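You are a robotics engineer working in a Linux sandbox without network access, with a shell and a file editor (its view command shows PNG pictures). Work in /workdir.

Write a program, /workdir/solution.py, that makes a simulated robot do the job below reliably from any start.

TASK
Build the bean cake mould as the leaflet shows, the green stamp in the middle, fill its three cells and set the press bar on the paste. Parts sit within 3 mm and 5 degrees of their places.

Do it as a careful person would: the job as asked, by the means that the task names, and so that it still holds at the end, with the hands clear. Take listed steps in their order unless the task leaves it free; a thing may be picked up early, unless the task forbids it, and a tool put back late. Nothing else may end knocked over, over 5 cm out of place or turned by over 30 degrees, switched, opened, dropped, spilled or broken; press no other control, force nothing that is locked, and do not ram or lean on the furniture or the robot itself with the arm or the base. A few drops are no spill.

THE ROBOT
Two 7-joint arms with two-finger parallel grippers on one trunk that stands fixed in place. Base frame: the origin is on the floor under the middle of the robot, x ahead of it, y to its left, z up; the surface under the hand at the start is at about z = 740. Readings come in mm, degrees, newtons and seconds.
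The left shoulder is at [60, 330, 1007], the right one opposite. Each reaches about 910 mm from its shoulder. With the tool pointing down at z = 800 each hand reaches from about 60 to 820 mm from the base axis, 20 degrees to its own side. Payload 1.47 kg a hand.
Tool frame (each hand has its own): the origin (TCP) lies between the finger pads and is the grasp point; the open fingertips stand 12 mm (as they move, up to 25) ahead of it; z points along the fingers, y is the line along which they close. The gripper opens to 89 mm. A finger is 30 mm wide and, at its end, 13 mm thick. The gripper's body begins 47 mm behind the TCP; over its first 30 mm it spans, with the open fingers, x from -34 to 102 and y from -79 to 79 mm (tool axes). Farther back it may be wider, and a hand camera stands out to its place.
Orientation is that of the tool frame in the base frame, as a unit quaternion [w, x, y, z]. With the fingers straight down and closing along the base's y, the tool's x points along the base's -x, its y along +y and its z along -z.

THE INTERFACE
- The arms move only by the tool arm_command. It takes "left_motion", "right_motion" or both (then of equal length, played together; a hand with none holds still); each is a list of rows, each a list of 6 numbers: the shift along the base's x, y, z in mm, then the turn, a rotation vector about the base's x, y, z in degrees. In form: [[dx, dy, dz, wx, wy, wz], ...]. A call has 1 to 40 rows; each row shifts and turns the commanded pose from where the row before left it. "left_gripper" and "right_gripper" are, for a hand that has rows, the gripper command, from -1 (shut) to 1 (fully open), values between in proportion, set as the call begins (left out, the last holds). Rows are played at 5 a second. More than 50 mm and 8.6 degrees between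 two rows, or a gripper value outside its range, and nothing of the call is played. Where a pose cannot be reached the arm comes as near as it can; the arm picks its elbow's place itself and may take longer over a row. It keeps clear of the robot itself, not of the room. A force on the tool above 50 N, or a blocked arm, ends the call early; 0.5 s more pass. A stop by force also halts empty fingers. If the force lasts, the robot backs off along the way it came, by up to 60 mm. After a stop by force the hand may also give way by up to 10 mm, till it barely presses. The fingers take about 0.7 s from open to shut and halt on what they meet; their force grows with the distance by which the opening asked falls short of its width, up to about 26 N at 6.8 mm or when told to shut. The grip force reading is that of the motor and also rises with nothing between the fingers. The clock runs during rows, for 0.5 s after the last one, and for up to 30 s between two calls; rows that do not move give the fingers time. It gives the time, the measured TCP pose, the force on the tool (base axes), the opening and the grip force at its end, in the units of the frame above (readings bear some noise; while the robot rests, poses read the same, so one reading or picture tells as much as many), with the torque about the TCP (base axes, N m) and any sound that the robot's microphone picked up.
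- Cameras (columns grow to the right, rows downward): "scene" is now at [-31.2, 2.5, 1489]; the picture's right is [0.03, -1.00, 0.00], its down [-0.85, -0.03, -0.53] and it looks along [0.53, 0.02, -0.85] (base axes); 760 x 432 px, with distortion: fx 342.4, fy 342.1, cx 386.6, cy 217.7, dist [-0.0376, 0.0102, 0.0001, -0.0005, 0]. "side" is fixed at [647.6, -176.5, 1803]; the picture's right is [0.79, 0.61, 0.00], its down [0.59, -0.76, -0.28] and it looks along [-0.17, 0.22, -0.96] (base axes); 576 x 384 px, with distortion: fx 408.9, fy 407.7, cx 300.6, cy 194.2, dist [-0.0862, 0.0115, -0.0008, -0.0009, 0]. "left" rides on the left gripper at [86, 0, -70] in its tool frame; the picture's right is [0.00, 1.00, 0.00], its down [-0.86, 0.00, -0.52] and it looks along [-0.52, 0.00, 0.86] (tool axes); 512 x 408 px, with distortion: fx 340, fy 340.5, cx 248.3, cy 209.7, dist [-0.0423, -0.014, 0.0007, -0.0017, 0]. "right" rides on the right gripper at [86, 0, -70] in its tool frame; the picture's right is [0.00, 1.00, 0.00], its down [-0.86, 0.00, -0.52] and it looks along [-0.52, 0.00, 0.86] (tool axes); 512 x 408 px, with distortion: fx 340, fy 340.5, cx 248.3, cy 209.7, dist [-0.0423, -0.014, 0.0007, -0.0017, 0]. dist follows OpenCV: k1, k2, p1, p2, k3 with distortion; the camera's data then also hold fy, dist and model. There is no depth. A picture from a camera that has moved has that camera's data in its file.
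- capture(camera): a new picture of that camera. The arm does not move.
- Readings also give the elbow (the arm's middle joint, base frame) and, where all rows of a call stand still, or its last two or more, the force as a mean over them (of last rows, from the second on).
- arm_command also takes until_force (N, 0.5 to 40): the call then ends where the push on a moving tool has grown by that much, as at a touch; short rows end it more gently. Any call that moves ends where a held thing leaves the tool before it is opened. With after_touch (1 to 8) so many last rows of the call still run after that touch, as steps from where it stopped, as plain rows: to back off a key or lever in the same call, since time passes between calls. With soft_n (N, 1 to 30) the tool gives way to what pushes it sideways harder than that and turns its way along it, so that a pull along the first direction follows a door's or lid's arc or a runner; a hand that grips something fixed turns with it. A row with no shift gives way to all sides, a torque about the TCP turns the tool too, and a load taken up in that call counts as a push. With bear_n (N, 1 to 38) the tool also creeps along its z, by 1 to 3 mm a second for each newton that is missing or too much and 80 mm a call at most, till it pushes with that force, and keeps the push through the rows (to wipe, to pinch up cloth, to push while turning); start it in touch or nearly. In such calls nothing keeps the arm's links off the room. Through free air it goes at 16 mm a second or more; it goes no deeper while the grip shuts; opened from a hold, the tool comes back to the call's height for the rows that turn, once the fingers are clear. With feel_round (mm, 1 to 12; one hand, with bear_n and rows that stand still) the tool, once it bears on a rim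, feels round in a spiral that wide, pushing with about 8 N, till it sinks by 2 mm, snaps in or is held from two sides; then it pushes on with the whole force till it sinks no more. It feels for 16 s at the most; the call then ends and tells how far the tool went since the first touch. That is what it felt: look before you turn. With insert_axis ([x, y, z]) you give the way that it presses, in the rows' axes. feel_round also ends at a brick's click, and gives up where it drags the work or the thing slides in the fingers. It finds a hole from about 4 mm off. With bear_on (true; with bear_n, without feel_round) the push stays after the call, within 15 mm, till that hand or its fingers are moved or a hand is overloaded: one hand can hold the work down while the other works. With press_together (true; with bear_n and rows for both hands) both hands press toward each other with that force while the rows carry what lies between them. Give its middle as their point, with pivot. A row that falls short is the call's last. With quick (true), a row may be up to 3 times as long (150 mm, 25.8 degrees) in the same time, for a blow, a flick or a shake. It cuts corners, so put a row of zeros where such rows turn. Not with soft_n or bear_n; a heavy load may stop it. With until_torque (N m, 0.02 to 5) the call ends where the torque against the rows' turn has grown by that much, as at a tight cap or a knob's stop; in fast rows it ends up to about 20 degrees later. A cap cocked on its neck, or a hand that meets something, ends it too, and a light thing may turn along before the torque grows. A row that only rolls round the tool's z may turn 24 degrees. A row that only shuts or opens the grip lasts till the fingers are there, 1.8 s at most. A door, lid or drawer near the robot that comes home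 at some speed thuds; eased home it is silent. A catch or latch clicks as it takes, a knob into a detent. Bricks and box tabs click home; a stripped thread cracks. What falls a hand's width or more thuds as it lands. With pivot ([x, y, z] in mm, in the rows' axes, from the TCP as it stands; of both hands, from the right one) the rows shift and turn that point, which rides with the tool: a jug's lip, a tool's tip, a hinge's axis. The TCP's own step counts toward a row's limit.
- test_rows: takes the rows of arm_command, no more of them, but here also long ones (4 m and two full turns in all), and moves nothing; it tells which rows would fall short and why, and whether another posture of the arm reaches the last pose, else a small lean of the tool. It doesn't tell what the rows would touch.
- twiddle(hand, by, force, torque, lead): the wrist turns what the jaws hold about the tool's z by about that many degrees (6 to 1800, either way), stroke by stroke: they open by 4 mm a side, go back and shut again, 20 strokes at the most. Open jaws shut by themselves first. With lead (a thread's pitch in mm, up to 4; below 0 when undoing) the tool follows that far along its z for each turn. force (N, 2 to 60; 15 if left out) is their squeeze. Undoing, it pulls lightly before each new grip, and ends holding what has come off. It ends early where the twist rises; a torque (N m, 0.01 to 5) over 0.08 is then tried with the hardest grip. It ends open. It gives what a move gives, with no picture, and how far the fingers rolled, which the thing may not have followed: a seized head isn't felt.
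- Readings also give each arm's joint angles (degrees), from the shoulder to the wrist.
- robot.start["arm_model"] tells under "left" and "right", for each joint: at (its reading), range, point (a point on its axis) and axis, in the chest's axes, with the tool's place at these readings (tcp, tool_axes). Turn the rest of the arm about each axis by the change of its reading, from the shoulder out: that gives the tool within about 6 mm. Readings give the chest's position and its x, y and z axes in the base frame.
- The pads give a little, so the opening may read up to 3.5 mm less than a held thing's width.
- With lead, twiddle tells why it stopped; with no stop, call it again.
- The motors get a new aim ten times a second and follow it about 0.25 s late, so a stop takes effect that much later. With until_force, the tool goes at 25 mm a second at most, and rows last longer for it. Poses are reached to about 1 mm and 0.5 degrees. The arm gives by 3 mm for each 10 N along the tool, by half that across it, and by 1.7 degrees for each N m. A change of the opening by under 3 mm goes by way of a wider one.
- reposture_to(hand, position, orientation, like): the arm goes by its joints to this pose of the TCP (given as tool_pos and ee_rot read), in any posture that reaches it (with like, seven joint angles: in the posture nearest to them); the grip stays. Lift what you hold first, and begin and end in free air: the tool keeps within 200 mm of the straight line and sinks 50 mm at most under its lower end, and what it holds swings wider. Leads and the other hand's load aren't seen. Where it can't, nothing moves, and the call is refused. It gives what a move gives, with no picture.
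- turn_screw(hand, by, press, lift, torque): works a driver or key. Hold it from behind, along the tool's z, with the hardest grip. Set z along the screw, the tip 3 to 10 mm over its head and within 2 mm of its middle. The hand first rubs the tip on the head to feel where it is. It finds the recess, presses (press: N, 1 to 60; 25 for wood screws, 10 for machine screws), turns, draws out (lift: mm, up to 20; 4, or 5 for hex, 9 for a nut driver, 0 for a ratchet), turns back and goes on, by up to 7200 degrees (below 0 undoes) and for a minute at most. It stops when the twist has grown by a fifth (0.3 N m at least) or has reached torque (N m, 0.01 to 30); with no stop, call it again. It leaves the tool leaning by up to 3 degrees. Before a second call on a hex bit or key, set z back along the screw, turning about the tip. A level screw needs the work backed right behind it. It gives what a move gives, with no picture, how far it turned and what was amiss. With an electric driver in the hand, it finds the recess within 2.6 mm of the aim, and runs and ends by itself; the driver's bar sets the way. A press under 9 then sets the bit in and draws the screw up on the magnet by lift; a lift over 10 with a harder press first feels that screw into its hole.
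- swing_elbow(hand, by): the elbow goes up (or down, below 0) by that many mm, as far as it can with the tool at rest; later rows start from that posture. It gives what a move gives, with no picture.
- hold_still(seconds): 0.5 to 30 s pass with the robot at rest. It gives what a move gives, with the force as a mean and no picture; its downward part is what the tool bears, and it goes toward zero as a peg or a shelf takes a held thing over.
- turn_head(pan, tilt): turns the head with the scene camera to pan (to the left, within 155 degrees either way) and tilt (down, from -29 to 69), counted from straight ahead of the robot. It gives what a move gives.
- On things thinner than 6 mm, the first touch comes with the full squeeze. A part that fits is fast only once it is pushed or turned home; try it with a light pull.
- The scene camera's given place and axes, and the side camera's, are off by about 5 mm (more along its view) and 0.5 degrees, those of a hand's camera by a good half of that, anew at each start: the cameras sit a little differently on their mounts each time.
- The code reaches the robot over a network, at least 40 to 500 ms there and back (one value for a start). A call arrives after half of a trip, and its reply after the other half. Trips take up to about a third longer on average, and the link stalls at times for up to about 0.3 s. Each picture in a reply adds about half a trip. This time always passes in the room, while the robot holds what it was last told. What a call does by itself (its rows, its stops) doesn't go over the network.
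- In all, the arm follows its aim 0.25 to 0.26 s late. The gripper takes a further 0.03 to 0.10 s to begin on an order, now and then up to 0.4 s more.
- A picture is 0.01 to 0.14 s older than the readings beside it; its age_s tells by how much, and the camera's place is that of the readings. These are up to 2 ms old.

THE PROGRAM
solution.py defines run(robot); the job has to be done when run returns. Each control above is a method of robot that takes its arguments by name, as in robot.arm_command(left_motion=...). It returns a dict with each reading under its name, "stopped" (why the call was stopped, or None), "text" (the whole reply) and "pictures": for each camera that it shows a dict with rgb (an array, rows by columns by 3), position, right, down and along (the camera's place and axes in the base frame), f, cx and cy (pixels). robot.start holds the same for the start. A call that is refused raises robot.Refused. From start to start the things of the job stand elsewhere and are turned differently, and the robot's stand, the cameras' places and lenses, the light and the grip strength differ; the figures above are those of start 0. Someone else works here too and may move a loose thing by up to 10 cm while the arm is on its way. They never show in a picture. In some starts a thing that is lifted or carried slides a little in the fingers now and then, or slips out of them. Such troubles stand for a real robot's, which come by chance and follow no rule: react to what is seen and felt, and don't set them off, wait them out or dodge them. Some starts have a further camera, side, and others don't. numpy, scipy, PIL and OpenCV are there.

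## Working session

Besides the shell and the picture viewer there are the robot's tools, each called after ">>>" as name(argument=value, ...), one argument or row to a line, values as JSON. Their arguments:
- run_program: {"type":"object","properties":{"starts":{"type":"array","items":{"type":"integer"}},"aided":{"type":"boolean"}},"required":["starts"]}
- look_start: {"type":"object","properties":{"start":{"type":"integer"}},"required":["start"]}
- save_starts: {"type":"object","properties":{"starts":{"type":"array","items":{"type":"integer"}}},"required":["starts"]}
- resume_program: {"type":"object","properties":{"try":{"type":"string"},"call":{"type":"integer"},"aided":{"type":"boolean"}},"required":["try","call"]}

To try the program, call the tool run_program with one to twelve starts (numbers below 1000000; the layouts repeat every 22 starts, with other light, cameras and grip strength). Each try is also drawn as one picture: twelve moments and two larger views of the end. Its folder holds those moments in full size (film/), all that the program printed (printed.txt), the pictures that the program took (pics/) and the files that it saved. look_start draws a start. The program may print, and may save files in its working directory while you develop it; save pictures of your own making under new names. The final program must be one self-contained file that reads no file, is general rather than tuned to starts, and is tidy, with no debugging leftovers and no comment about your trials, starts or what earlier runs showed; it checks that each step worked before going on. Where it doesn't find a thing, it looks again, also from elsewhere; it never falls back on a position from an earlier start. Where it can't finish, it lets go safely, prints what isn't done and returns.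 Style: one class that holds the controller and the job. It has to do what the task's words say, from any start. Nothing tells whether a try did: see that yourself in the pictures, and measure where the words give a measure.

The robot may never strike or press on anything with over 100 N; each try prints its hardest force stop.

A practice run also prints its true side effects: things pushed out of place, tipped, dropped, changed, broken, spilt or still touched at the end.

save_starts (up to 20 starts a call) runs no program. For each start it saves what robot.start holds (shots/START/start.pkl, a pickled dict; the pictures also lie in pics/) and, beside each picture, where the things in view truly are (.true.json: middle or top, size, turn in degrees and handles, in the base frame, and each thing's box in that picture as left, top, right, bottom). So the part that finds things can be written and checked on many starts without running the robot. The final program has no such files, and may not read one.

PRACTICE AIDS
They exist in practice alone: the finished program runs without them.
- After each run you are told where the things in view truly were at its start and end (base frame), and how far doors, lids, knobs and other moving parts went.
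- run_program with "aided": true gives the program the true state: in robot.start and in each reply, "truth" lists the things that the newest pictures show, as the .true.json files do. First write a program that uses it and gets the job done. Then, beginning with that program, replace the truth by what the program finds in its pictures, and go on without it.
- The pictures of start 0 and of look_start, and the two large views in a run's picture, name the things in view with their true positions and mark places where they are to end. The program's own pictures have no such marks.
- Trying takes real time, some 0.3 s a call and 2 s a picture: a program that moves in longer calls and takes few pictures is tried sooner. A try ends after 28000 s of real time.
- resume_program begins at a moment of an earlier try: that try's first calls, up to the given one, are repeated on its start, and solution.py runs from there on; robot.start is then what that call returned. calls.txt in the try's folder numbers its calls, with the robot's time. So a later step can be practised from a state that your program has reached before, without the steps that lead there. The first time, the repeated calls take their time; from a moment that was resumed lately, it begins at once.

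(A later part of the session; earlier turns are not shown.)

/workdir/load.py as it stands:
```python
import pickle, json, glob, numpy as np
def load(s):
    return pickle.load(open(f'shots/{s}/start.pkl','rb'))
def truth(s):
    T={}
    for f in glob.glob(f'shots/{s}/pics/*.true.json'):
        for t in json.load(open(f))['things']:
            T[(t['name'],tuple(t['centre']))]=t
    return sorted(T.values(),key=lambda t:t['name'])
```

View /workdir/pics/m0.png

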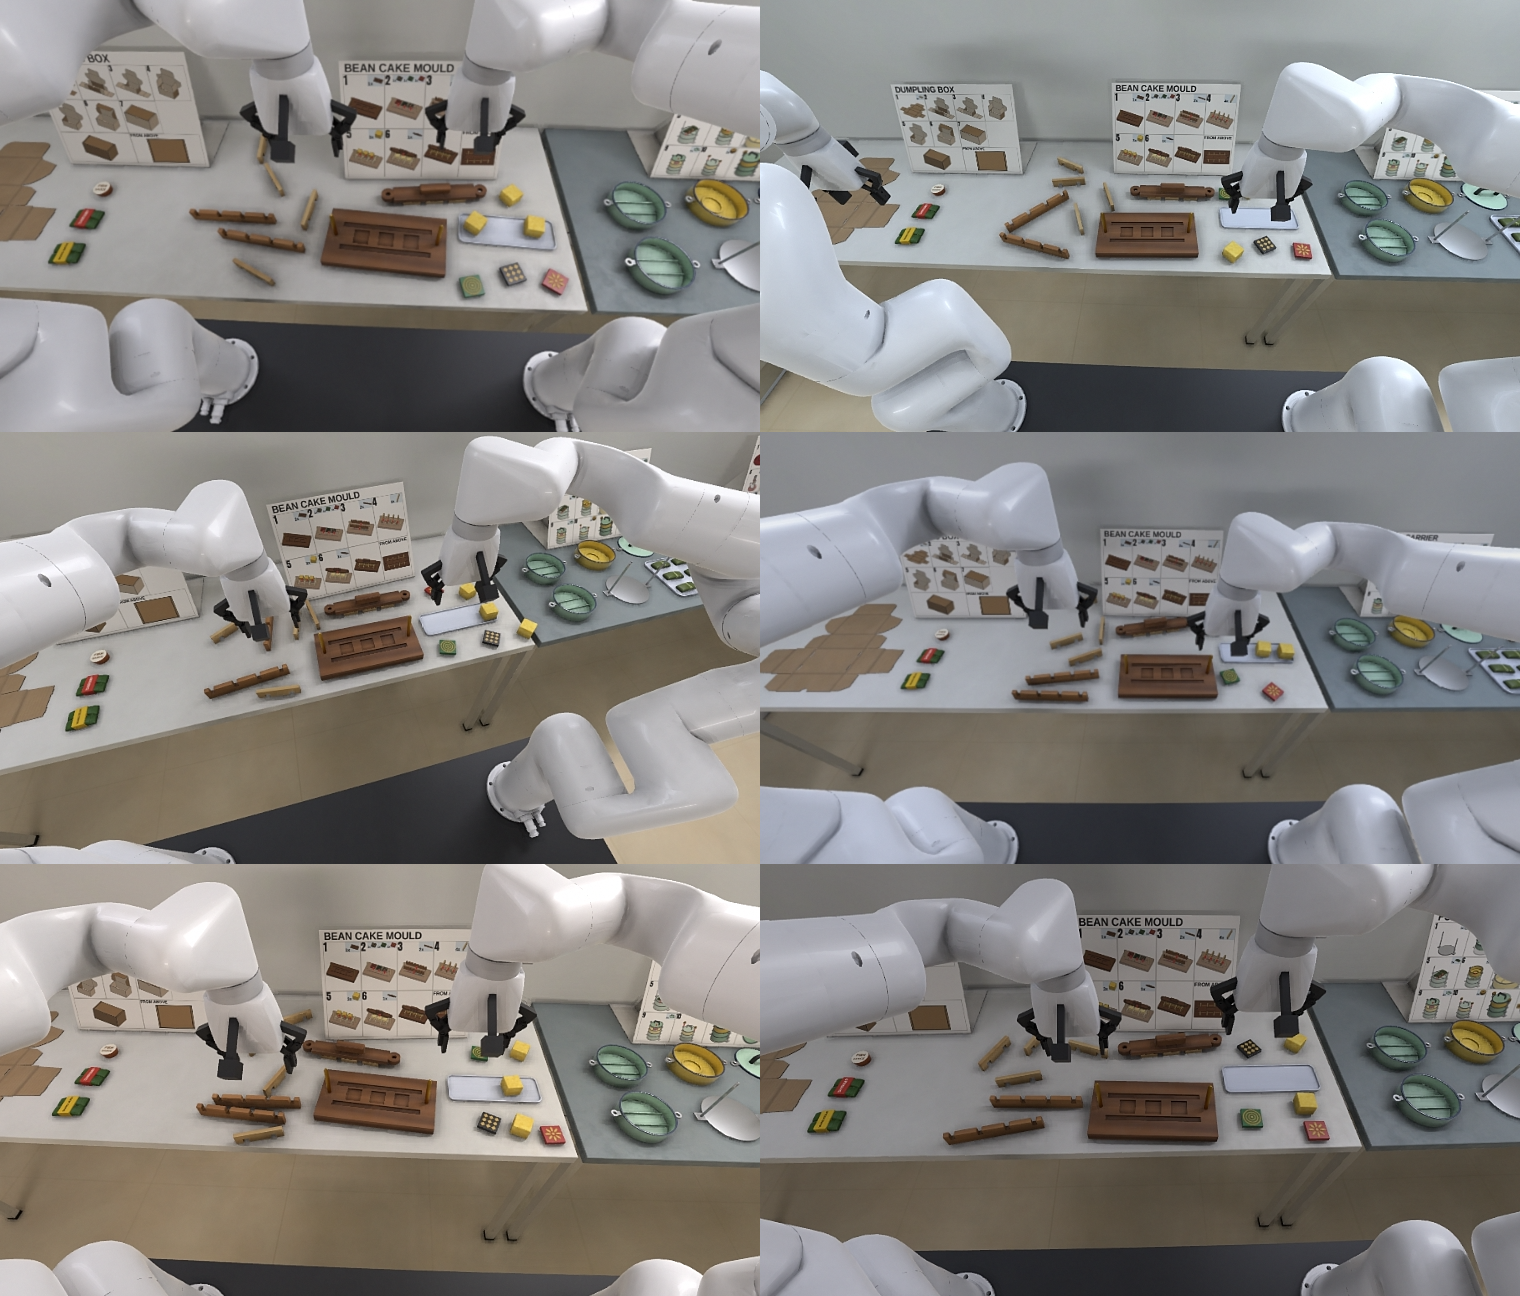

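View /workdir/pics/m6.png

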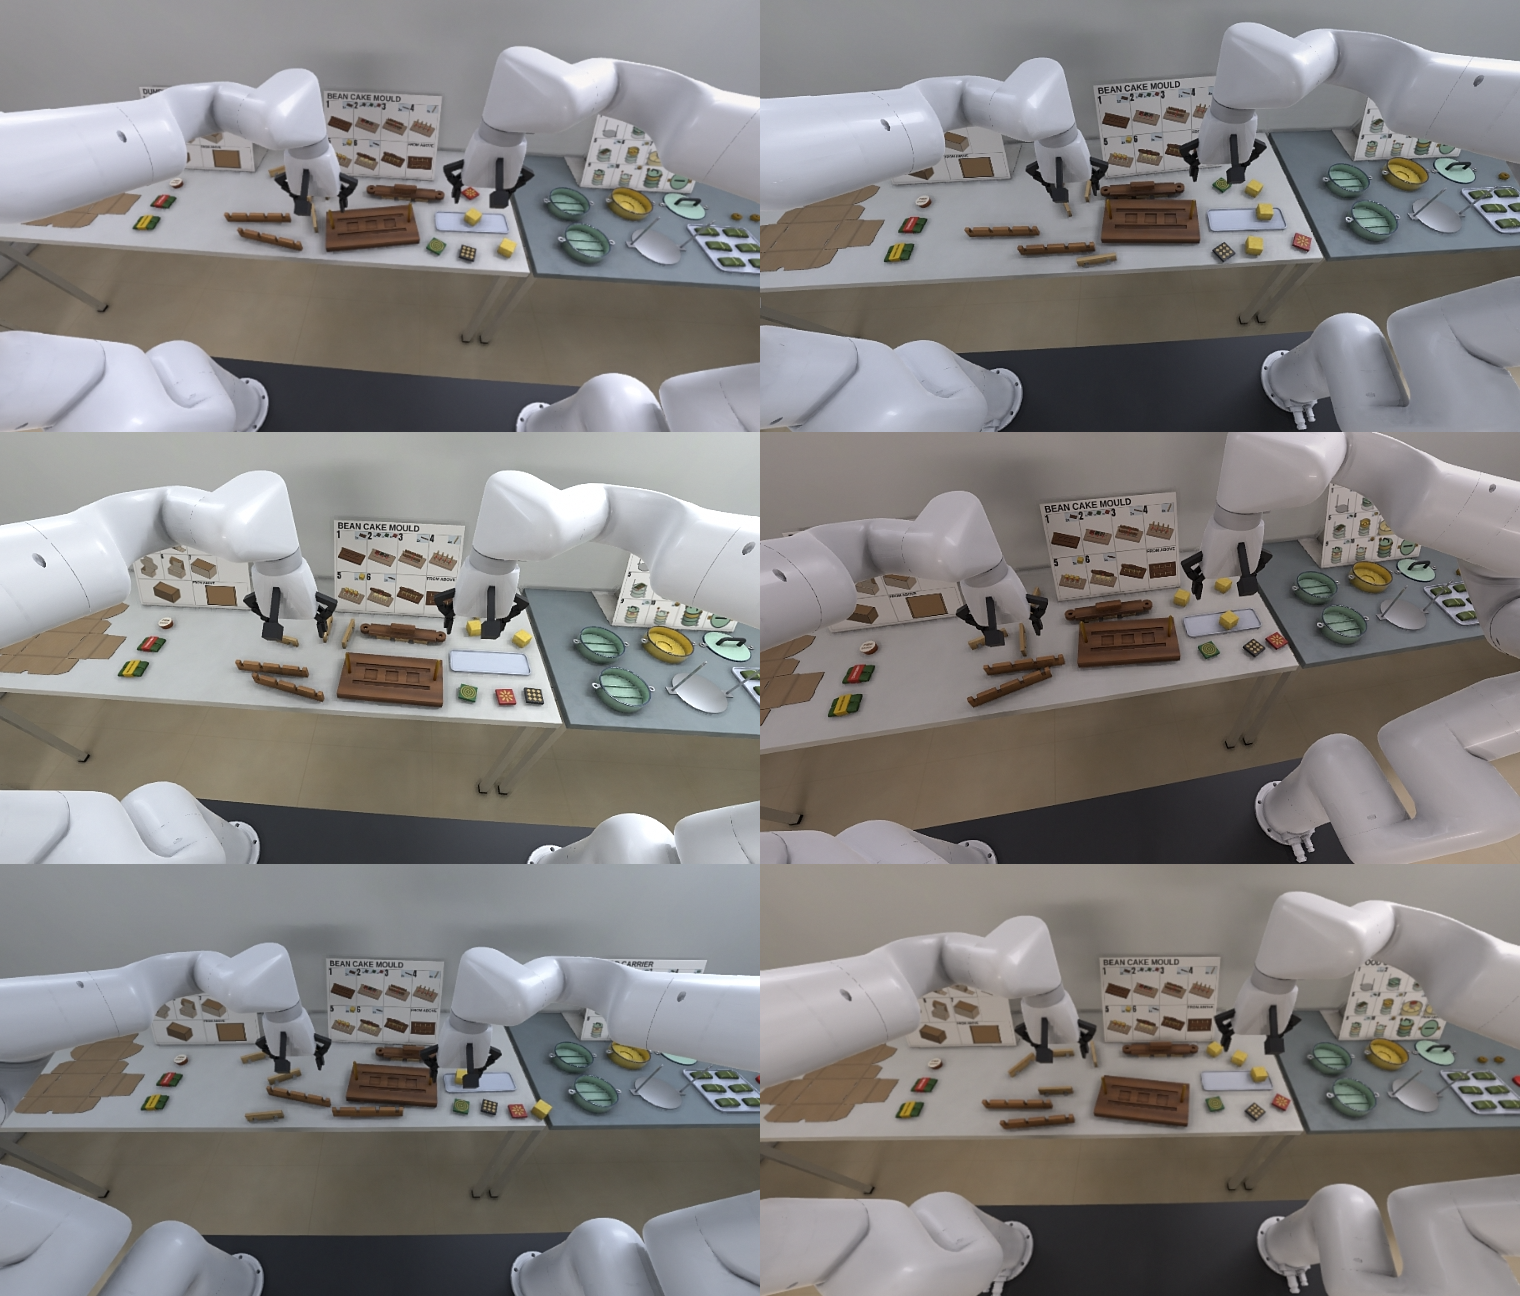

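View /workdir/pics/m12.png

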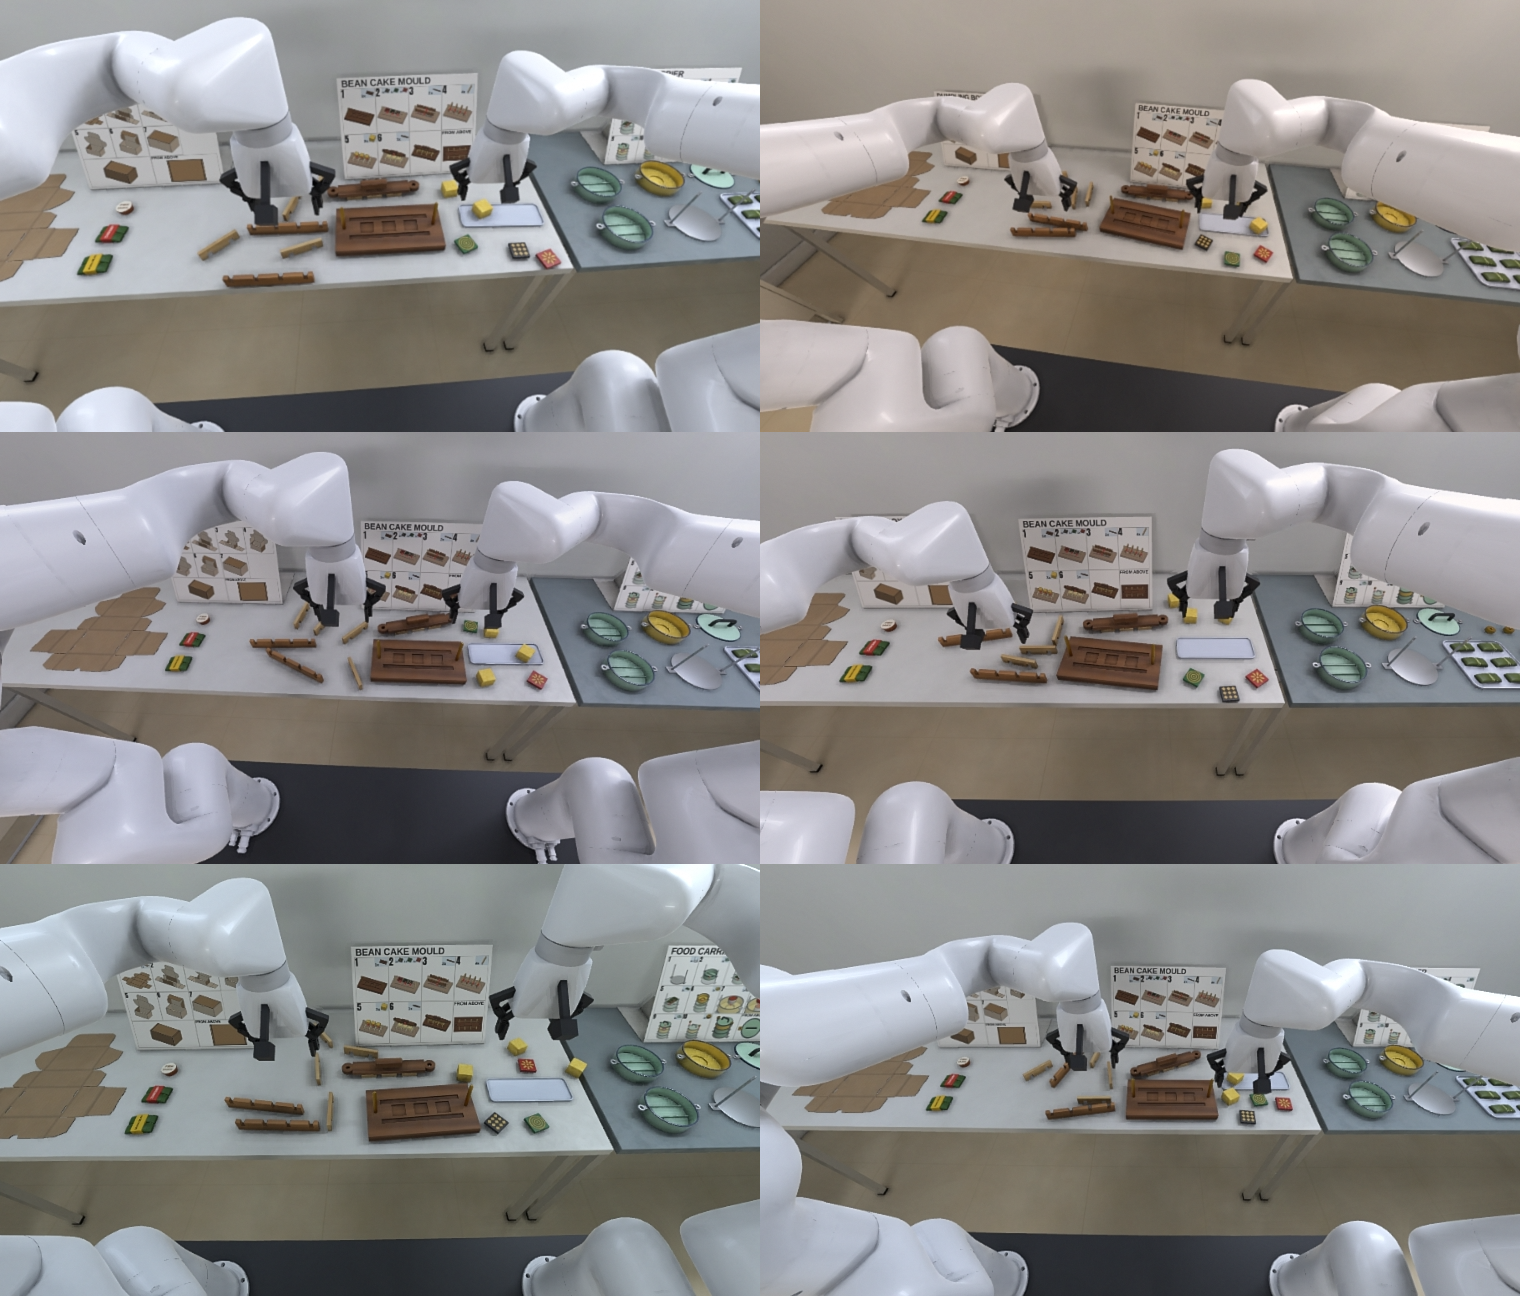

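>>> save_starts(
  starts=[20,21],
)

```text
shots/20: start.pkl, pics/000_scene.true.json, pics/000_right.true.json, pics/000_left.true.json, pics/000_side.true.json
shots/21: start.pkl, pics/000_scene.true.json, pics/000_right.true.json, pics/000_left.true.json, pics/000_side.true.json
```

```bash
cd /workdir; cat > plot.py <<'E'
from load import *
import cv2
tiles=[]
for s in range(22):
    im=np.full((300,500,3),255,np.uint8)
    def P(x,y): return (int(250-y*0.36),int(300-(x-180)*0.36))
    for sy in (330,-330):
        cv2.circle(im,P(60,sy),int(760*.36),(200,200,200),1)
    for t in truth(s):
        c=np.array(t['centre'][:2]);a=np.radians(t['yaw']);u=np.array([np.cos(a),np.sin(a)]);v=np.array([-u[1],u[0]])
        L,W=t['size'][:2]
        pts=np.array([P(*(c+i*u*L/2+j*v*W/2)) for i,j in ((1,1),(1,-1),(-1,-1),(-1,1))])
        col={'ring stamp':(0,160,0),'flower stamp':(0,0,255),'lattice stamp':(0,0,0),'bean paste block':(0,190,220),'cross slat':(255,100,0),'mould rail':(30,80,160)}.get(t['name'],(120,120,120))
        cv2.polylines(im,[pts],True,col,1)
    cv2.putText(im,str(s),(5,20),0,0.7,(0,0,0),2)
    cv2.rectangle(im,(0,0),(499,299),(0,0,0),1)
    tiles.append(im)
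tiles+= [tiles[0]*0]*2
cv2.imwrite('pics/lay.png',np.vstack([np.hstack(tiles[i:i+4]) for i in range(0,24,4)]))
for s in range(22):
    d=load(s);T=truth(s)
    b=[t for t in T if t['name']=='mould board'][0]
    l=[t['centre']+[t['yaw']] for t in T if t['name']=='leaflet']
    print(s,len(d['pictures']),b['centre'],b['yaw'],l,d['left_tool_pos'],d['left_ee_rot'],d['right_tool_pos'],d['right_ee_rot'], set((t['name'],tuple(t['size'])) for t in T)-set((t['name'],tuple(t['size'])) for t in truth(0)), [t['name'] for t in T if t['tilt']], max(t['centre'][0] for t in T if t['name']!='leaflet'))
    print('    ',{k:(v['rgb'].shape[:2],v['f']) for k,v in d['pictures'].items()}, d['left_joint angles'], d['right_joint angles'])
E
python3 plot.py
```

```text
0 4 [366.0, 19.0, 796.0] -94.0 [[667.0, -66.0, 873.0, -88.0]] [363.0, 147.0, 1081.6] [0.0, 0.0, 1.0, 0.0] [443.5, -132.5, 1021.8] [0.0, 0.0, 1.0, 0.0] set() [] 667.0
     {'scene': ((432, 760), 342.4), 'right': ((408, 512), 340.0), 'left': ((408, 512), 340.0), 'side': ((384, 576), 408.9)} [61.5, -26.8, -23.4, 121.3, -10.4, 83.7, -138.5] [54.7, -10.0, -25.4, 117.6, -4.5, 71.5, -148.9]
1 4 [529.0, 28.0, 796.0] -88.0 [] [438.5, 681.0, 991.8] [0.0, 0.0, 1.0, 0.0] [413.9, -206.5, 1017.5] [0.0, 0.0, 1.0, 0.0] {('shrimp dumpling pack', (70.0, 54.0, 18.0)), ('bean dumpling pack', (70.0, 54.0, 18.0))} [] 831.0
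     {'scene': ((432, 760), 309.2), 'right': ((408, 512), 340.0), 'left': ((408, 512), 340.0), 'side': ((384, 576), 377.9)} [-39.3, 8.0, -3.8, 103.1, 0.6, 68.8, 136.7] [79.4, -33.0, -48.5, 127.3, -24.7, 77.2, -138.3]
2 4 [528.0, -105.0, 796.0] -91.0 [] [451.6, 101.3, 1001.5] [0.0, 0.0, 1.0, 0.0] [407.7, -283.7, 1033.3] [0.0, 0.0, 1.0, 0.0] set() [] 705.0
     {'scene': ((432, 760), 322.1), 'right': ((408, 512), 340.0), 'left': ((408, 512), 340.0), 'side': ((384, 576), 344.5)} [27.2, -4.3, 3.0, 116.0, 0.2, 68.3, -149.9] [82.0, -50.3, -51.4, 127.2, -36.9, 89.8, -136.4]
3 4 [523.0, -70.0, 796.0] -90.0 [] [429.3, 173.0, 1077.1] [0.0, 0.0, 1.0, 0.0] [428.7, -174.6, 1007.1] [0.0, 0.0, 1.0, 0.0] set() [] 870.0
     {'scene': ((432, 760), 300.3), 'right': ((408, 512), 340.0), 'left': ((408, 512), 340.0), 'side': ((384, 576), 402.7)} [39.1, -15.6, -13.8, 114.4, -3.7, 80.7, -153.6] [82.3, -25.1, -51.0, 124.8, -20.2, 72.7, -139.6]
4 4 [552.0, 32.0, 796.0] -96.0 [] [407.5, 219.1, 1036.9] [0.0, 0.0, 1.0, 0.0] [442.7, -135.1, 1062.8] [0.0, 0.0, 1.0, 0.0] set() [] 854.0
     {'scene': ((432, 760), 370.3), 'right': ((408, 512), 340.0), 'left': ((408, 512), 340.0), 'side': ((384, 576), 427.9)} [37.4, -23.3, -16.5, 127.2, -6.7, 75.3, -156.1] [56.2, -11.0, -26.4, 111.7, -5.0, 78.3, -148.8]
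5 4 [466.0, -20.0, 796.0] -93.0 [[829.0, -38.0, 873.0, -92.0]] [446.4, 122.4, 999.1] [0.0, 0.0, 1.0, 0.0] [423.7, -186.0, 1068.1] [0.001, 0.001, 1.0, 0.0] set() [] 752.0
     {'scene': ((432, 760), 377.1), 'right': ((408, 512), 340.0), 'left': ((408, 512), 340.0), 'side': ((384, 576), 379.3)} [40.6, -7.2, -11.7, 119.3, -1.6, 67.8, -150.5] [82.4, -28.4, -47.7, 116.9, -20.8, 83.5, -139.2]
6 4 [590.0, 95.0, 796.0] -79.0 [] [426.6, 179.7, 1026.7] [0.0, 0.0, 1.0, 0.0] [434.7, -159.7, 1067.3] [0.001, 0.001, 1.0, 0.0] set() [] 863.0
     {'scene': ((432, 760), 298.0), 'right': ((408, 512), 340.0), 'left': ((408, 512), 340.0), 'side': ((384, 576), 404.2)} [39.0, -16.5, -14.8, 123.5, -4.4, 72.6, -153.9] [85.4, -22.8, -50.2, 113.7, -17.6, 81.7, -139.9]
7 4 [520.0, -47.0, 796.0] -94.0 [] [443.0, 134.3, 995.1] [0.0, 0.0, 1.0, 0.0] [425.8, -181.8, 1043.4] [0.001, 0.001, 1.0, 0.0] set() [] 747.0
     {'scene': ((432, 760), 298.6), 'right': ((408, 512), 340.0), 'left': ((408, 512), 340.0), 'side': ((384, 576), 489.7)} [40.1, -8.7, -12.3, 121.5, -2.0, 67.0, -151.3] [83.3, -28.1, -49.6, 120.3, -21.5, 79.5, -138.6]
8 4 [521.0, 24.0, 796.0] -92.0 [] [413.3, 208.1, 1054.2] [0.0, 0.0, 1.0, 0.0] [441.5, -138.5, 1054.4] [0.0, 0.0, 1.0, 0.0] set() [] 829.0
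     {'scene': ((432, 760), 317.9), 'right': ((408, 512), 340.0), 'left': ((408, 512), 340.0), 'side': ((384, 576), 489.7)} [37.8, -21.4, -15.6, 123.0, -5.8, 77.7, -155.6] [83.4, -16.8, -49.5, 113.2, -13.0, 78.2, -142.2]
9 4 [578.0, -67.0, 796.0] -95.0 [] [456.7, 179.0, 991.9] [0.0, 0.0, 1.0, 0.0] [427.7, -247.9, 1064.4] [0.0, 0.0, 1.0, 0.0] set() [] 803.0
     {'scene': ((432, 760), 322.9), 'right': ((408, 512), 340.0), 'left': ((408, 512), 340.0), 'side': ((384, 576), 377.6)} [35.5, -9.8, -13.7, 123.0, -2.5, 66.5, -157.1] [91.2, -45.2, -53.8, 118.2, -35.0, 92.1, -134.1]
10 4 [623.0, -23.0, 796.0] -95.0 [] [490.7, 210.6, 988.7] [0.0, 0.0, 1.0, 0.0] [435.2, -157.0, 1003.6] [0.0, 0.0, 1.0, 0.0] set() [] 840.0
     {'scene': ((432, 760), 292.1), 'right': ((408, 512), 340.0), 'left': ((408, 512), 340.0), 'side': ((384, 576), 359.0)} [104.0, -32.2, -74.9, 117.1, -32.2, 74.8, -138.9] [83.2, -20.6, -51.6, 123.1, -17.0, 70.9, -140.9]
11 4 [479.0, 1.0, 796.0] -98.0 [] [424.8, 184.0, 1036.9] [0.0, 0.0, 1.0, 0.0] [403.2, -227.0, 1076.3] [0.0, 0.0, 1.0, 0.0] set() [] 699.0
     {'scene': ((432, 760), 279.6), 'right': ((408, 512), 340.0), 'left': ((408, 512), 340.0), 'side': ((384, 576), 479.2)} [39.1, -17.4, -15.0, 122.5, -4.6, 74.3, -154.1] [77.7, -36.6, -43.8, 120.4, -24.4, 88.0, -139.0]
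12 4 [567.0, -65.0, 796.0] -90.0 [] [371.1, 124.6, 1075.8] [0.0, 0.0, 1.0, 0.0] [467.2, -256.3, 989.6] [0.0, 0.0, 1.0, 0.0] set() [] 814.0
     {'scene': ((432, 760), 343.9), 'right': ((408, 512), 340.0), 'left': ((408, 512), 340.0), 'side': ((384, 576), 435.6)} [61.0, -22.5, -22.2, 119.4, -8.4, 81.7, -138.5] [75.6, -23.3, -57.7, 124.6, -20.9, 69.7, -152.2]
13 4 [621.0, 86.0, 796.0] -98.0 [] [436.8, 308.0, 1007.9] [0.0, 0.0, 1.0, 0.0] [450.1, -107.8, 1031.3] [0.0, 0.0, 1.0, 0.0] set() [] 814.0
     {'scene': ((432, 760), 282.4), 'right': ((408, 512), 340.0), 'left': ((408, 512), 340.0), 'side': ((384, 576), 332.4)} [53.5, -27.3, -42.4, 128.8, -18.8, 72.9, -159.8] [30.5, -5.8, -0.8, 112.8, -0.1, 73.0, -150.3]
14 4 [489.0, -70.0, 796.0] -90.0 [[820.0, -80.0, 873.0, -91.0]] [375.9, 110.2, 1078.6] [0.0, 0.0, 1.0, 0.0] [427.5, -177.3, 1025.6] [0.0, 0.0, 1.0, 0.0] set() [] 768.0
     {'scene': ((432, 760), 284.1), 'right': ((408, 512), 340.0), 'left': ((408, 512), 340.0), 'side': ((384, 576), 313.2)} [60.6, -19.8, -21.2, 117.0, -7.1, 81.6, -138.5] [82.0, -26.1, -49.7, 122.5, -20.3, 75.9, -139.5]
15 4 [546.0, 98.0, 796.0] -97.0 [] [434.6, 310.5, 992.8] [0.0, 0.0, 1.0, 0.0] [445.0, -127.6, 1062.3] [0.0, 0.0, 1.0, 0.0] set() [] 818.0
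     {'scene': ((432, 760), 314.7), 'right': ((408, 512), 340.0), 'left': ((408, 512), 340.0), 'side': ((384, 576), 323.2)} [72.4, -39.5, -55.8, 130.0, -32.7, 77.2, -148.1] [46.6, -9.1, -17.3, 110.6, -2.8, 78.1, -149.9]
16 4 [484.0, -99.0, 796.0] -86.0 [] [426.6, 179.4, 1054.9] [0.0, 0.0, 1.0, 0.0] [425.2, -262.2, 1094.0] [0.0, 0.0, 1.0, 0.0] set() [] 788.0
     {'scene': ((432, 760), 326.7), 'right': ((408, 512), 340.0), 'left': ((408, 512), 340.0), 'side': ((384, 576), 444.1)} [39.2, -16.7, -14.6, 119.0, -4.3, 77.2, -153.8] [92.2, -47.0, -51.8, 113.7, -35.5, 98.1, -134.4]
17 4 [575.0, -71.0, 796.0] -90.0 [] [445.0, 127.7, 1055.3] [0.0, 0.0, 1.0, 0.0] [414.9, -205.1, 1026.3] [0.0, 0.0, 1.0, 0.0] set() [] 782.0
     {'scene': ((432, 760), 288.2), 'right': ((408, 512), 340.0), 'left': ((408, 512), 340.0), 'side': ((384, 576), 422.8)} [41.0, -8.9, -12.2, 111.9, -1.9, 76.9, -150.7] [79.5, -32.6, -48.1, 125.8, -24.2, 78.4, -138.5]
18 4 [508.0, 32.0, 796.0] -90.0 [] [430.8, 169.2, 1021.0] [0.0, 0.0, 1.0, 0.0] [418.5, -197.9, 1032.0] [0.0, 0.0, 1.0, 0.0] set() [] 764.0
     {'scene': ((432, 760), 329.6), 'right': ((408, 512), 340.0), 'left': ((408, 512), 340.0), 'side': ((384, 576), 337.1)} [39.3, -14.8, -14.2, 122.9, -3.8, 71.5, -153.3] [80.3, -31.0, -48.2, 124.1, -23.0, 78.7, -138.8]
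19 4 [526.0, -63.0, 796.0] -88.0 [] [429.5, 171.7, 1037.5] [0.0, 0.0, 1.0, 0.0] [429.0, -262.7, 1032.0] [0.0, 0.0, 1.0, 0.0] set() [] 822.0
     {'scene': ((432, 760), 288.6), 'right': ((408, 512), 340.0), 'left': ((408, 512), 340.0), 'side': ((384, 576), 393.6)} [39.5, -15.4, -14.4, 120.8, -3.9, 74.2, -153.4] [88.4, -47.1, -55.7, 123.5, -37.3, 88.2, -135.1]
20 4 [568.0, -6.0, 796.0] -99.0 [] [431.8, 166.9, 1020.9] [0.0, 0.0, 1.0, 0.0] [423.8, -185.9, 1067.2] [0.001, 0.001, 1.0, 0.0] set() [] 812.0
     {'scene': ((432, 760), 308.3), 'right': ((408, 512), 340.0), 'left': ((408, 512), 340.0), 'side': ((384, 576), 424.9)} [39.4, -14.4, -14.1, 122.6, -3.7, 71.5, -153.2] [82.4, -28.4, -47.8, 117.0, -20.8, 83.3, -139.2]
21 4 [480.0, -98.0, 796.0] -98.0 [] [388.4, 49.3, 1094.2] [0.0, 0.0, 1.0, 0.0] [376.7, -269.0, 1094.1] [0.001, 0.001, 1.0, 0.0] set() [] 703.0
     {'scene': ((432, 760), 273.6), 'right': ((408, 512), 340.0), 'left': ((408, 512), 340.0), 'side': ((384, 576), 407.4)} [40.2, -8.9, 0.3, 105.7, 0.0, 83.2, -139.5] [73.6, -45.0, -39.7, 122.1, -27.0, 94.9, -139.2]
```

View /workdir/pics/lay.png

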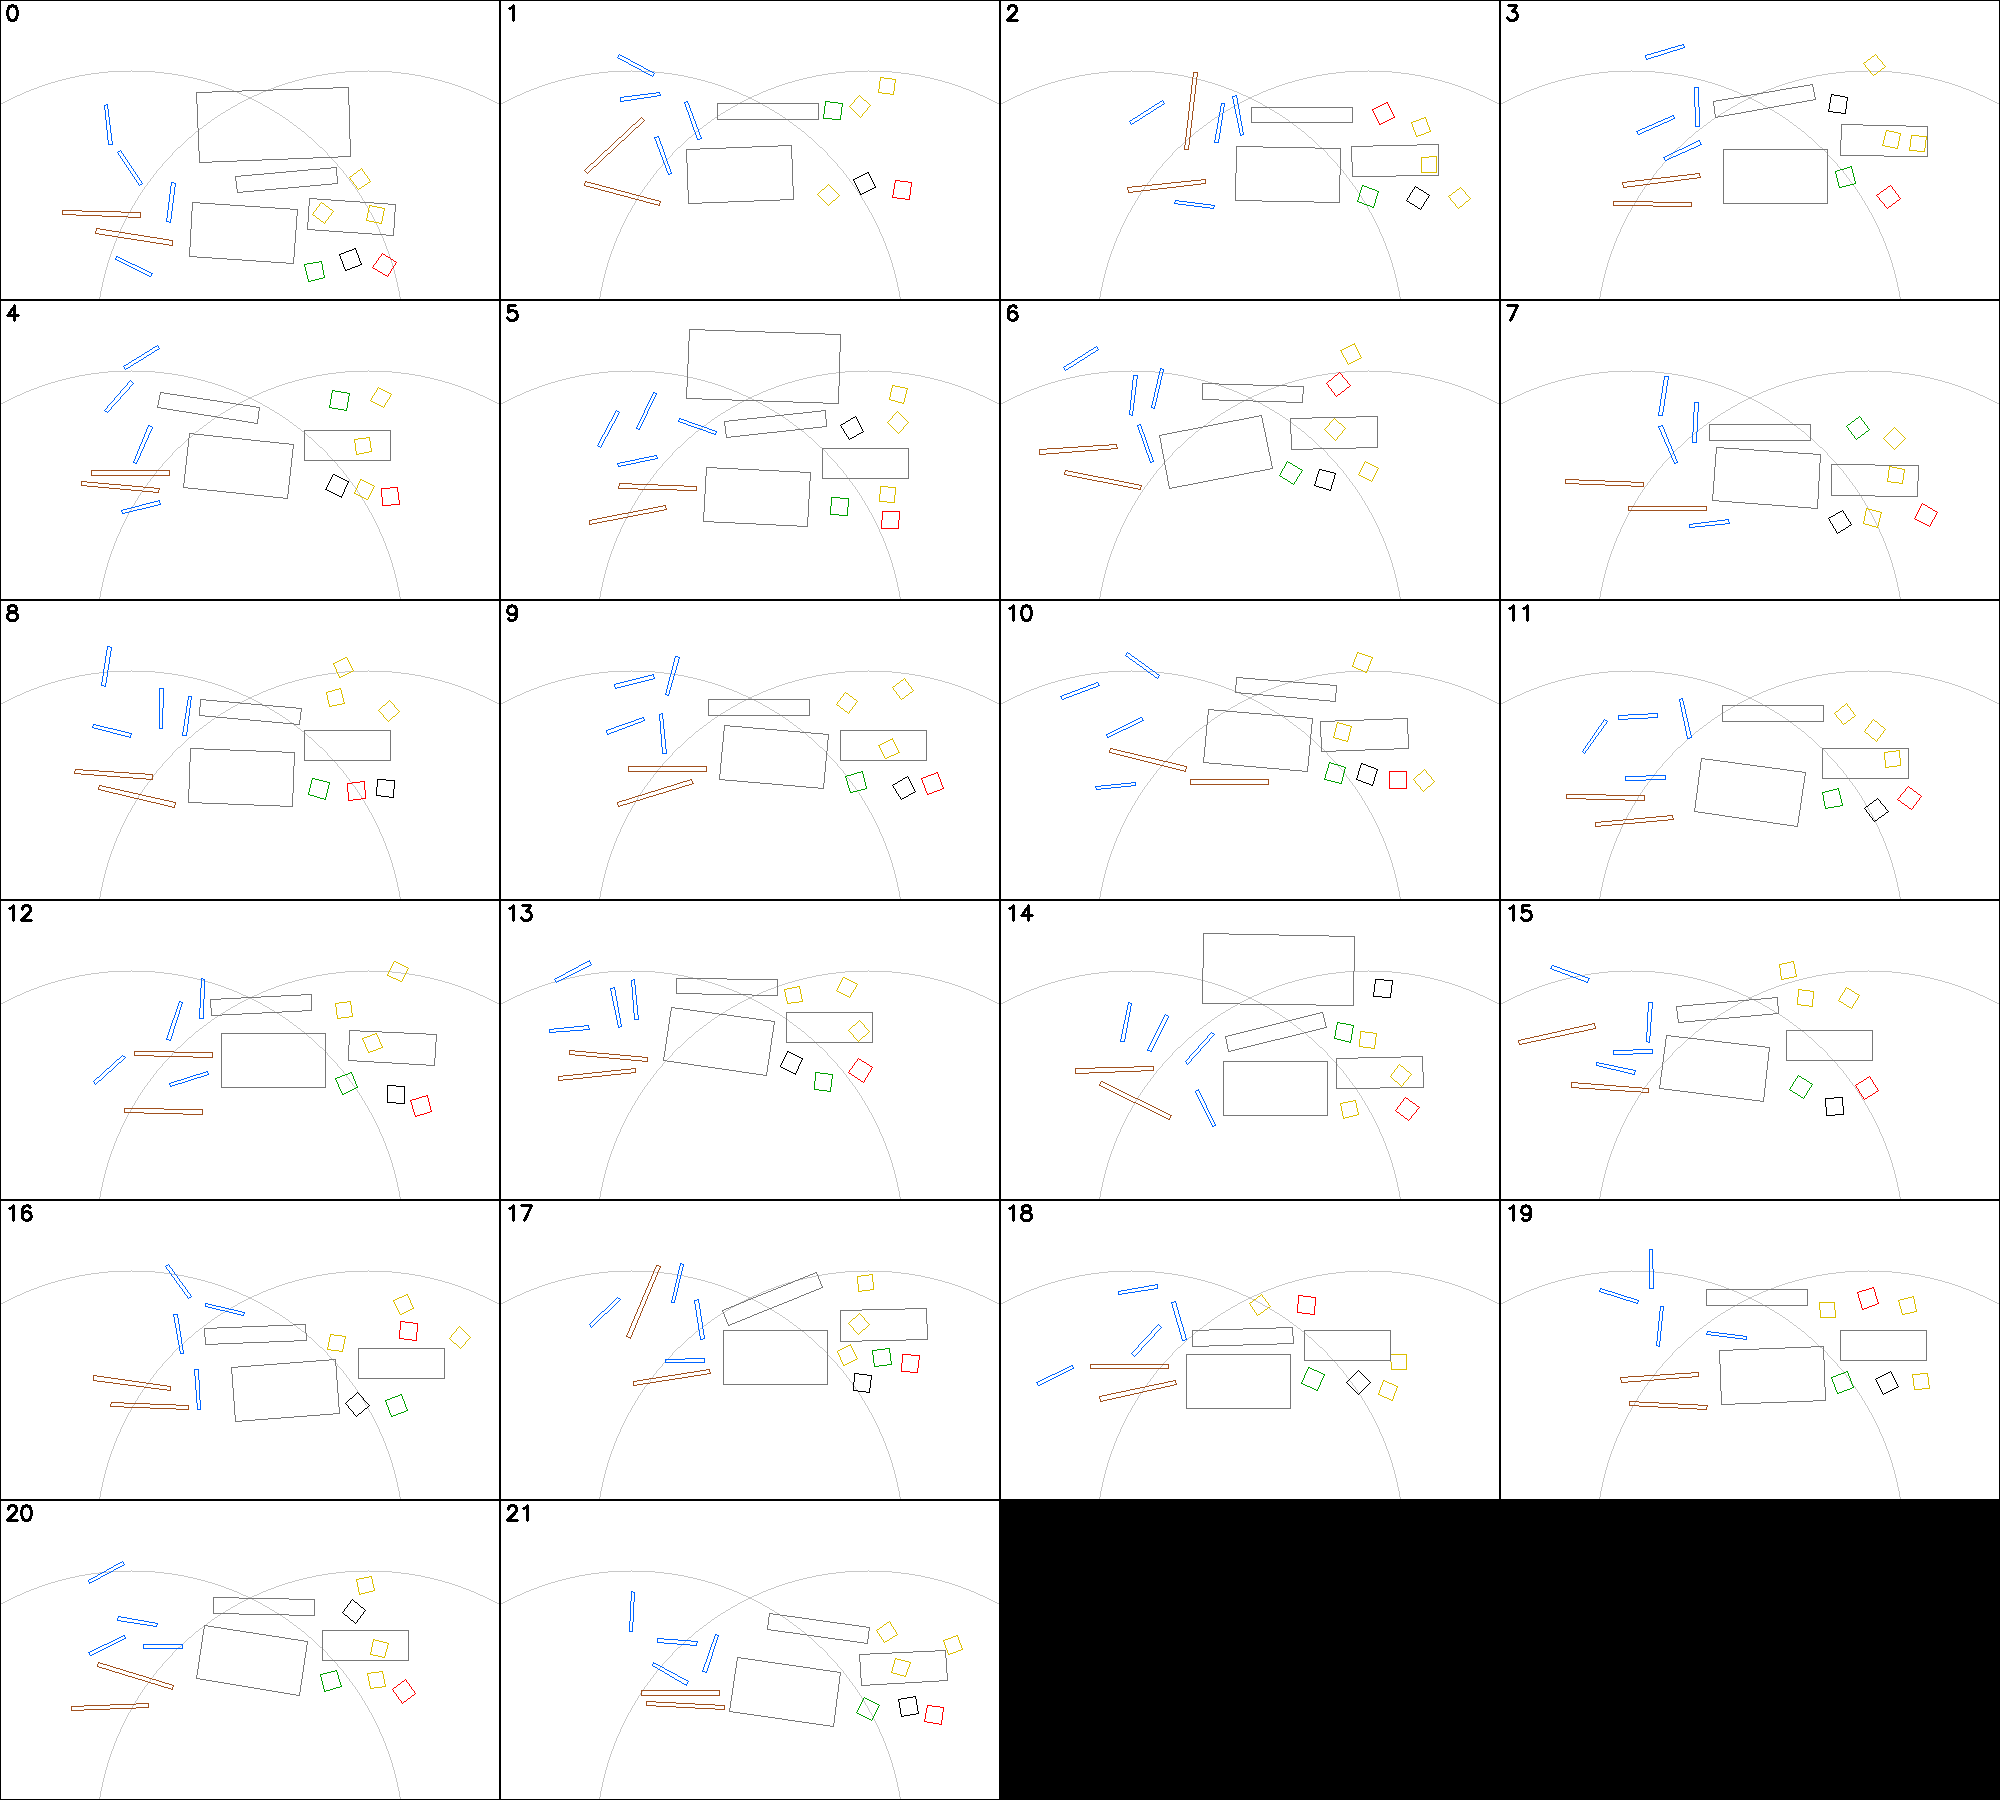

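```bash
cd /workdir; cat > xbase.py <<'E'
import numpy as np, cv2, pickle
from scipy.spatial.transform import Rotation as Rot
DOWN=np.diag([-1.,1,-1])
def Rz(a): return Rot.from_euler('z',a,degrees=True).as_matrix()
def Ry(a): return Rot.from_euler('y',a,degrees=True).as_matrix()
def Rx(a): return Rot.from_euler('x',a,degrees=True).as_matrix()
class X:
    def __init__(s,robot):
        s.r=robot; s.last=robot.start; s.n=0
    def pose(s,h):
        q=s.last[h+'_ee_rot']; return np.array(s.last[h+'_tool_pos']),Rot.from_quat([*q[1:],q[0]]).as_matrix()
    def go(s,h,p,R,grip=None,step=40,**kw):
        p0,R0=s.pose(h); d=np.array(p)-p0; w=Rot.from_matrix(R@R0.T).as_rotvec(degrees=True)
        n=int(max(1,np.ceil(np.linalg.norm(d)/step),np.ceil(np.linalg.norm(w)/8)))
        a={h+'_motion':[list(map(float,[*(d/n),*(w/n)]))]*n}
        if grip is not None: a[h+'_gripper']=grip
        s.last=s.r.arm_command(**a,**kw)
        p1,R1=s.pose(h)
        print(h,np.round(p,1),'err',np.round(p1-p,1),np.round(Rot.from_matrix(R1@R.T).as_rotvec(degrees=True),2),s.last['stopped'],s.last[h+'_joint angles'],list(s.last.get('pictures',{})),s.last['time_s'])
        return s.last
    def snap(s,c,name):
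        r=s.r.capture(camera=c); p=r['pictures'][c]
        pickle.dump((p,{k:v for k,v in r.items() if k!='pictures'}),open(f'{name}.pkl','wb'))
        cv2.imwrite(f'{name}.png',p['rgb'][:,:,::-1]); return r
    def camat(s,h,target,R,dist,grip=None):
        along=R@np.array([-0.5164,0,0.8563]); c=np.array(target)-along*dist
        return s.go(h,c-R@np.array([86,0,-70.]),R,grip)
E
cat xbase.py > solution.py; cat >> solution.py <<'E'
def run(robot):
    x=X(robot)
    print(robot.start.get('truth'))
    x.go('left',[363,400,1050],DOWN)
    print(x.last['text'])
    R=Ry(-35)@DOWN
    for i,(y,z) in enumerate([(-170,930),(-66,930),(40,930),(40,820),(-66,820),(-170,820)]):
        xx=575+(z-740)*0.36
        x.camat('right',[xx,y,z+20],R,190)
        r=x.snap('right',f'leaf{i}')
    print(r['text'])
    x.go('right',[420,-150,950],DOWN)
    x.camat('right',[513,-102,765],DOWN,230); x.snap('right','bar0')
    x.camat('right',[513,-102,765],Ry(-15)@DOWN,210); x.snap('right','bar1')
    x.go('right',[400,-100,950],DOWN)
    x.camat('right',[366,19,765],Ry(31)@DOWN,260); x.snap('right','board0')
    x.camat('right',[366,19,765],DOWN,260); x.snap('right','board1')
    x.camat('right',[270,-230,750],DOWN,200); x.snap('right','stamp0')
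    x.camat('right',[285,-330,750],DOWN,200); x.snap('right','stamp1')
    x.camat('right',[420,-230,750],DOWN,200); x.snap('right','paste')
    x.go('right',[400,-350,1000],DOWN)
    x.camat('left',[355,322,757],DOWN,210); x.snap('left','rail0')
    x.camat('left',[355,322,757],Ry(-20)@DOWN,200); x.snap('left','rail1')
    x.camat('left',[355,322,757],Ry(31)@DOWN,200); x.snap('left','rail2')
    x.go('left',[400,400,1000],DOWN)
    x.snap('scene','scene')
E
```

```text
(no output)
```

>>> run_program(
  starts=[0],
  aided=true,
)

```text
start 0: the program ran to its end; ended at 51 s after 38 calls; force stops 0; side effects: none; picture: runs/003_start0/film.png
truly, at the start (base frame, mm): mould board middle [366.0, 19.0, 796.0], turned -94.0 degrees; mould rail middle [420.0, 412.0, 757.0], turned 88.0 degrees; mould rail middle [355.0, 322.0, 757.0], turned 81.0 degrees; cross slat middle [667.0, 394.0, 755.0], turned -174.0 degrees; cross slat middle [546.0, 333.0, 755.0], turned -146.0 degrees; cross slat middle [273.0, 323.0, 755.0], turned 64.0 degrees; cross slat middle [451.0, 219.0, 755.0], turned -7.0 degrees; flower stamp middle [278.0, -374.0, 748.0], turned -33.0 degrees; ring stamp middle [260.0, -180.0, 748.0], turned -78.0 degrees; lattice stamp middle [293.0, -279.0, 748.0], turned 19.0 degrees; bean paste block middle [418.0, -348.0, 761.0], turned -11.0 degrees; bean paste block middle [422.0, -202.0, 761.0], turned 142.0 degrees; bean paste block middle [515.0, -306.0, 757.0], turned -54.0 degrees; press bar middle [513.0, -102.0, 765.0], turned 95.0 degrees; leaflet middle [667.0, -66.0, 873.0], turned -88.0 degrees; paste tray middle [411.0, -282.0, 744.0], turned -94.0 degrees
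truly, at the end (base frame, mm): mould board middle [366.0, 19.0, 796.0], turned -94.0 degrees; mould rail middle [420.0, 412.0, 757.0], turned 88.0 degrees; mould rail middle [355.0, 322.0, 757.0], turned 81.0 degrees; cross slat middle [667.0, 394.0, 755.0], turned -174.0 degrees; cross slat middle [546.0, 333.0, 755.0], turned -146.0 degrees; cross slat middle [273.0, 323.0, 755.0], turned 64.0 degrees; cross slat middle [451.0, 219.0, 755.0], turned -7.0 degrees; flower stamp middle [278.0, -374.0, 748.0], turned -33.0 degrees; ring stamp middle [260.0, -180.0, 748.0], turned -78.0 degrees; lattice stamp middle [293.0, -279.0, 748.0], turned 19.0 degrees; bean paste block middle [418.0, -348.0, 761.0], turned -11.0 degrees; bean paste block middle [422.0, -202.0, 761.0], turned 142.0 degrees; bean paste block middle [515.0, -306.0, 757.0], turned -54.0 degrees; press bar middle [513.0, -102.0, 765.0], turned 95.0 degrees; paste tray middle [411.0, -282.0, 744.0], turned -94.0 degrees; ribbed tin middle [324.0, -630.0, 759.0], turned -90.0 degrees
2  -0.07] None [45.6, -7.3, -26.1, 128.4, -30.3, 27.9, -138.1] [] 4.0
right [ 580.3  -66.  1019. ] err [-0.   0.9  0.6] [-0.22 -0.38 -0.07] None [49.5, 1.9, -18.9, 118.1, -32.0, 33.0, -126.3] [] 6.0
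right [ 580.3   40.  1019. ] err [ 0.5 -0.5 -1.2] [-0.14  0.31  0.07] None [53.0, 14.1, -13.6, 102.3, -29.3, 40.4, -120.9] [] 8.1
right [540.7  40.  909. ] err [-2.5  0.3  0.4] [ 0.22 -0.17  0.07] None [60.3, 16.9, -19.8, 116.3, -41.0, 26.6, -103.6] [] 10.3
right [540.7 -66.  909. ] err [1.1 0.8 0.5] [ 0.22 -0.17  0.07] None [54.1, 6.4, -24.3, 130.4, -48.9, 18.9, -106.0] [] 13.0
right [ 540.7 -170.   909. ] err [-0.8  0.4 -0.6] [-0.21  0.31  0.29] None [46.0, -1.9, -29.6, 140.6, -54.1, 12.5, -113.8] [] 15.0
taken
right [ 420 -150  950] err [ 1.4 -1.6 -1.2] [-0.11  0.   -0.34] None [60.9, -13.6, -32.7, 132.1, -8.6, 59.9, -146.4] [] 18.2
right [ 480.2 -102.   891.9] err [-0.1  0.6  2.1] [-0.23  0.    0.23] None [61.4, 7.9, -33.7, 121.6, 5.4, 52.0, -155.7] [] 20.4
right [ 462.9 -102.   865.3] err [-0.7  0.7 -0.5] [ 0.24  0.18 -0.08] None [64.9, 0.4, -33.6, 139.3, -15.2, 28.4, -135.9] [] 22.2
right [ 400 -100  950] err [-0.6 -1.1  0.7] [-0.23 -0.69 -0.11] None [66.2, -12.4, -30.4, 131.1, -7.8, 59.5, -139.5] [] 24.2
right [403.2  19.  920.7] err [ 1.5 -1.3 -0.4] [ 0.19  0.43 -0.17] None [60.5, 29.7, -31.3, 89.0, 29.7, 94.4, -156.4] [] 26.6
right [317.7  19.  917.6] err [ 0.1 -0.5 -0.5] [-0.23  0.23  0.  ] None [82.7, -3.7, -28.8, 129.1, -2.1, 54.4, -124.8] [] 29.0
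right [ 252.7 -230.   851.3] err [-0.5  1.2 -0.3] [ 0.23 -0.23  0.11] None [55.7, -53.1, -34.1, 173.1, -31.7, 58.6, -128.9] [] 32.0
right [ 267.7 -330.   851.3] err [ 0.7  0.9 -0.3] [ 0.   -0.23  0.23] None [37.5, -62.6, -44.3, 173.2, -42.2, 67.4, -147.8] [] 34.8
right [ 402.7 -230.   851.3] err [-0.2 -1.6 -0.2] [ 0.    0.34 -0.34] None [75.6, -20.6, -60.4, 148.4, -25.4, 45.3, -144.4] [] 37.9
right [ 400 -350 1000] err [1.1 1.4 0.5] [-0.23 -0.23  0.23] None [58.3, -43.1, -47.5, 134.7, -31.1, 79.2, -154.1] [] 41.1
left [332.6 322.  866.8] err [-0.2  0.5  0.6] [0.11 0.11 0.  ] None [46.8, -44.3, -47.1, 161.3, -37.0, 58.5, -149.2] [] 43.1
left [304.1 322.  846.2] err [ 6.3 -0.2  4.1] [0.  3.9 0. ] None [29.5, -62.3, -43.2, 179.5, -53.3, 48.9, -145.1] [] 45.1
left [392.3 322.  852.7] err [ 0.1 -0.7 -0.1] [-0.14  0.32 -0.08] None [116.0, -23.0, -111.1, 125.0, -16.7, 79.5, -162.9] [] 47.9
left [ 400  400 1000] err [-0.8  0.4  0. ] [-0.23 -0.23  0.  ] None [53.5, -44.9, -50.1, 133.7, -33.2, 80.4, -160.8] [] 50.3
```

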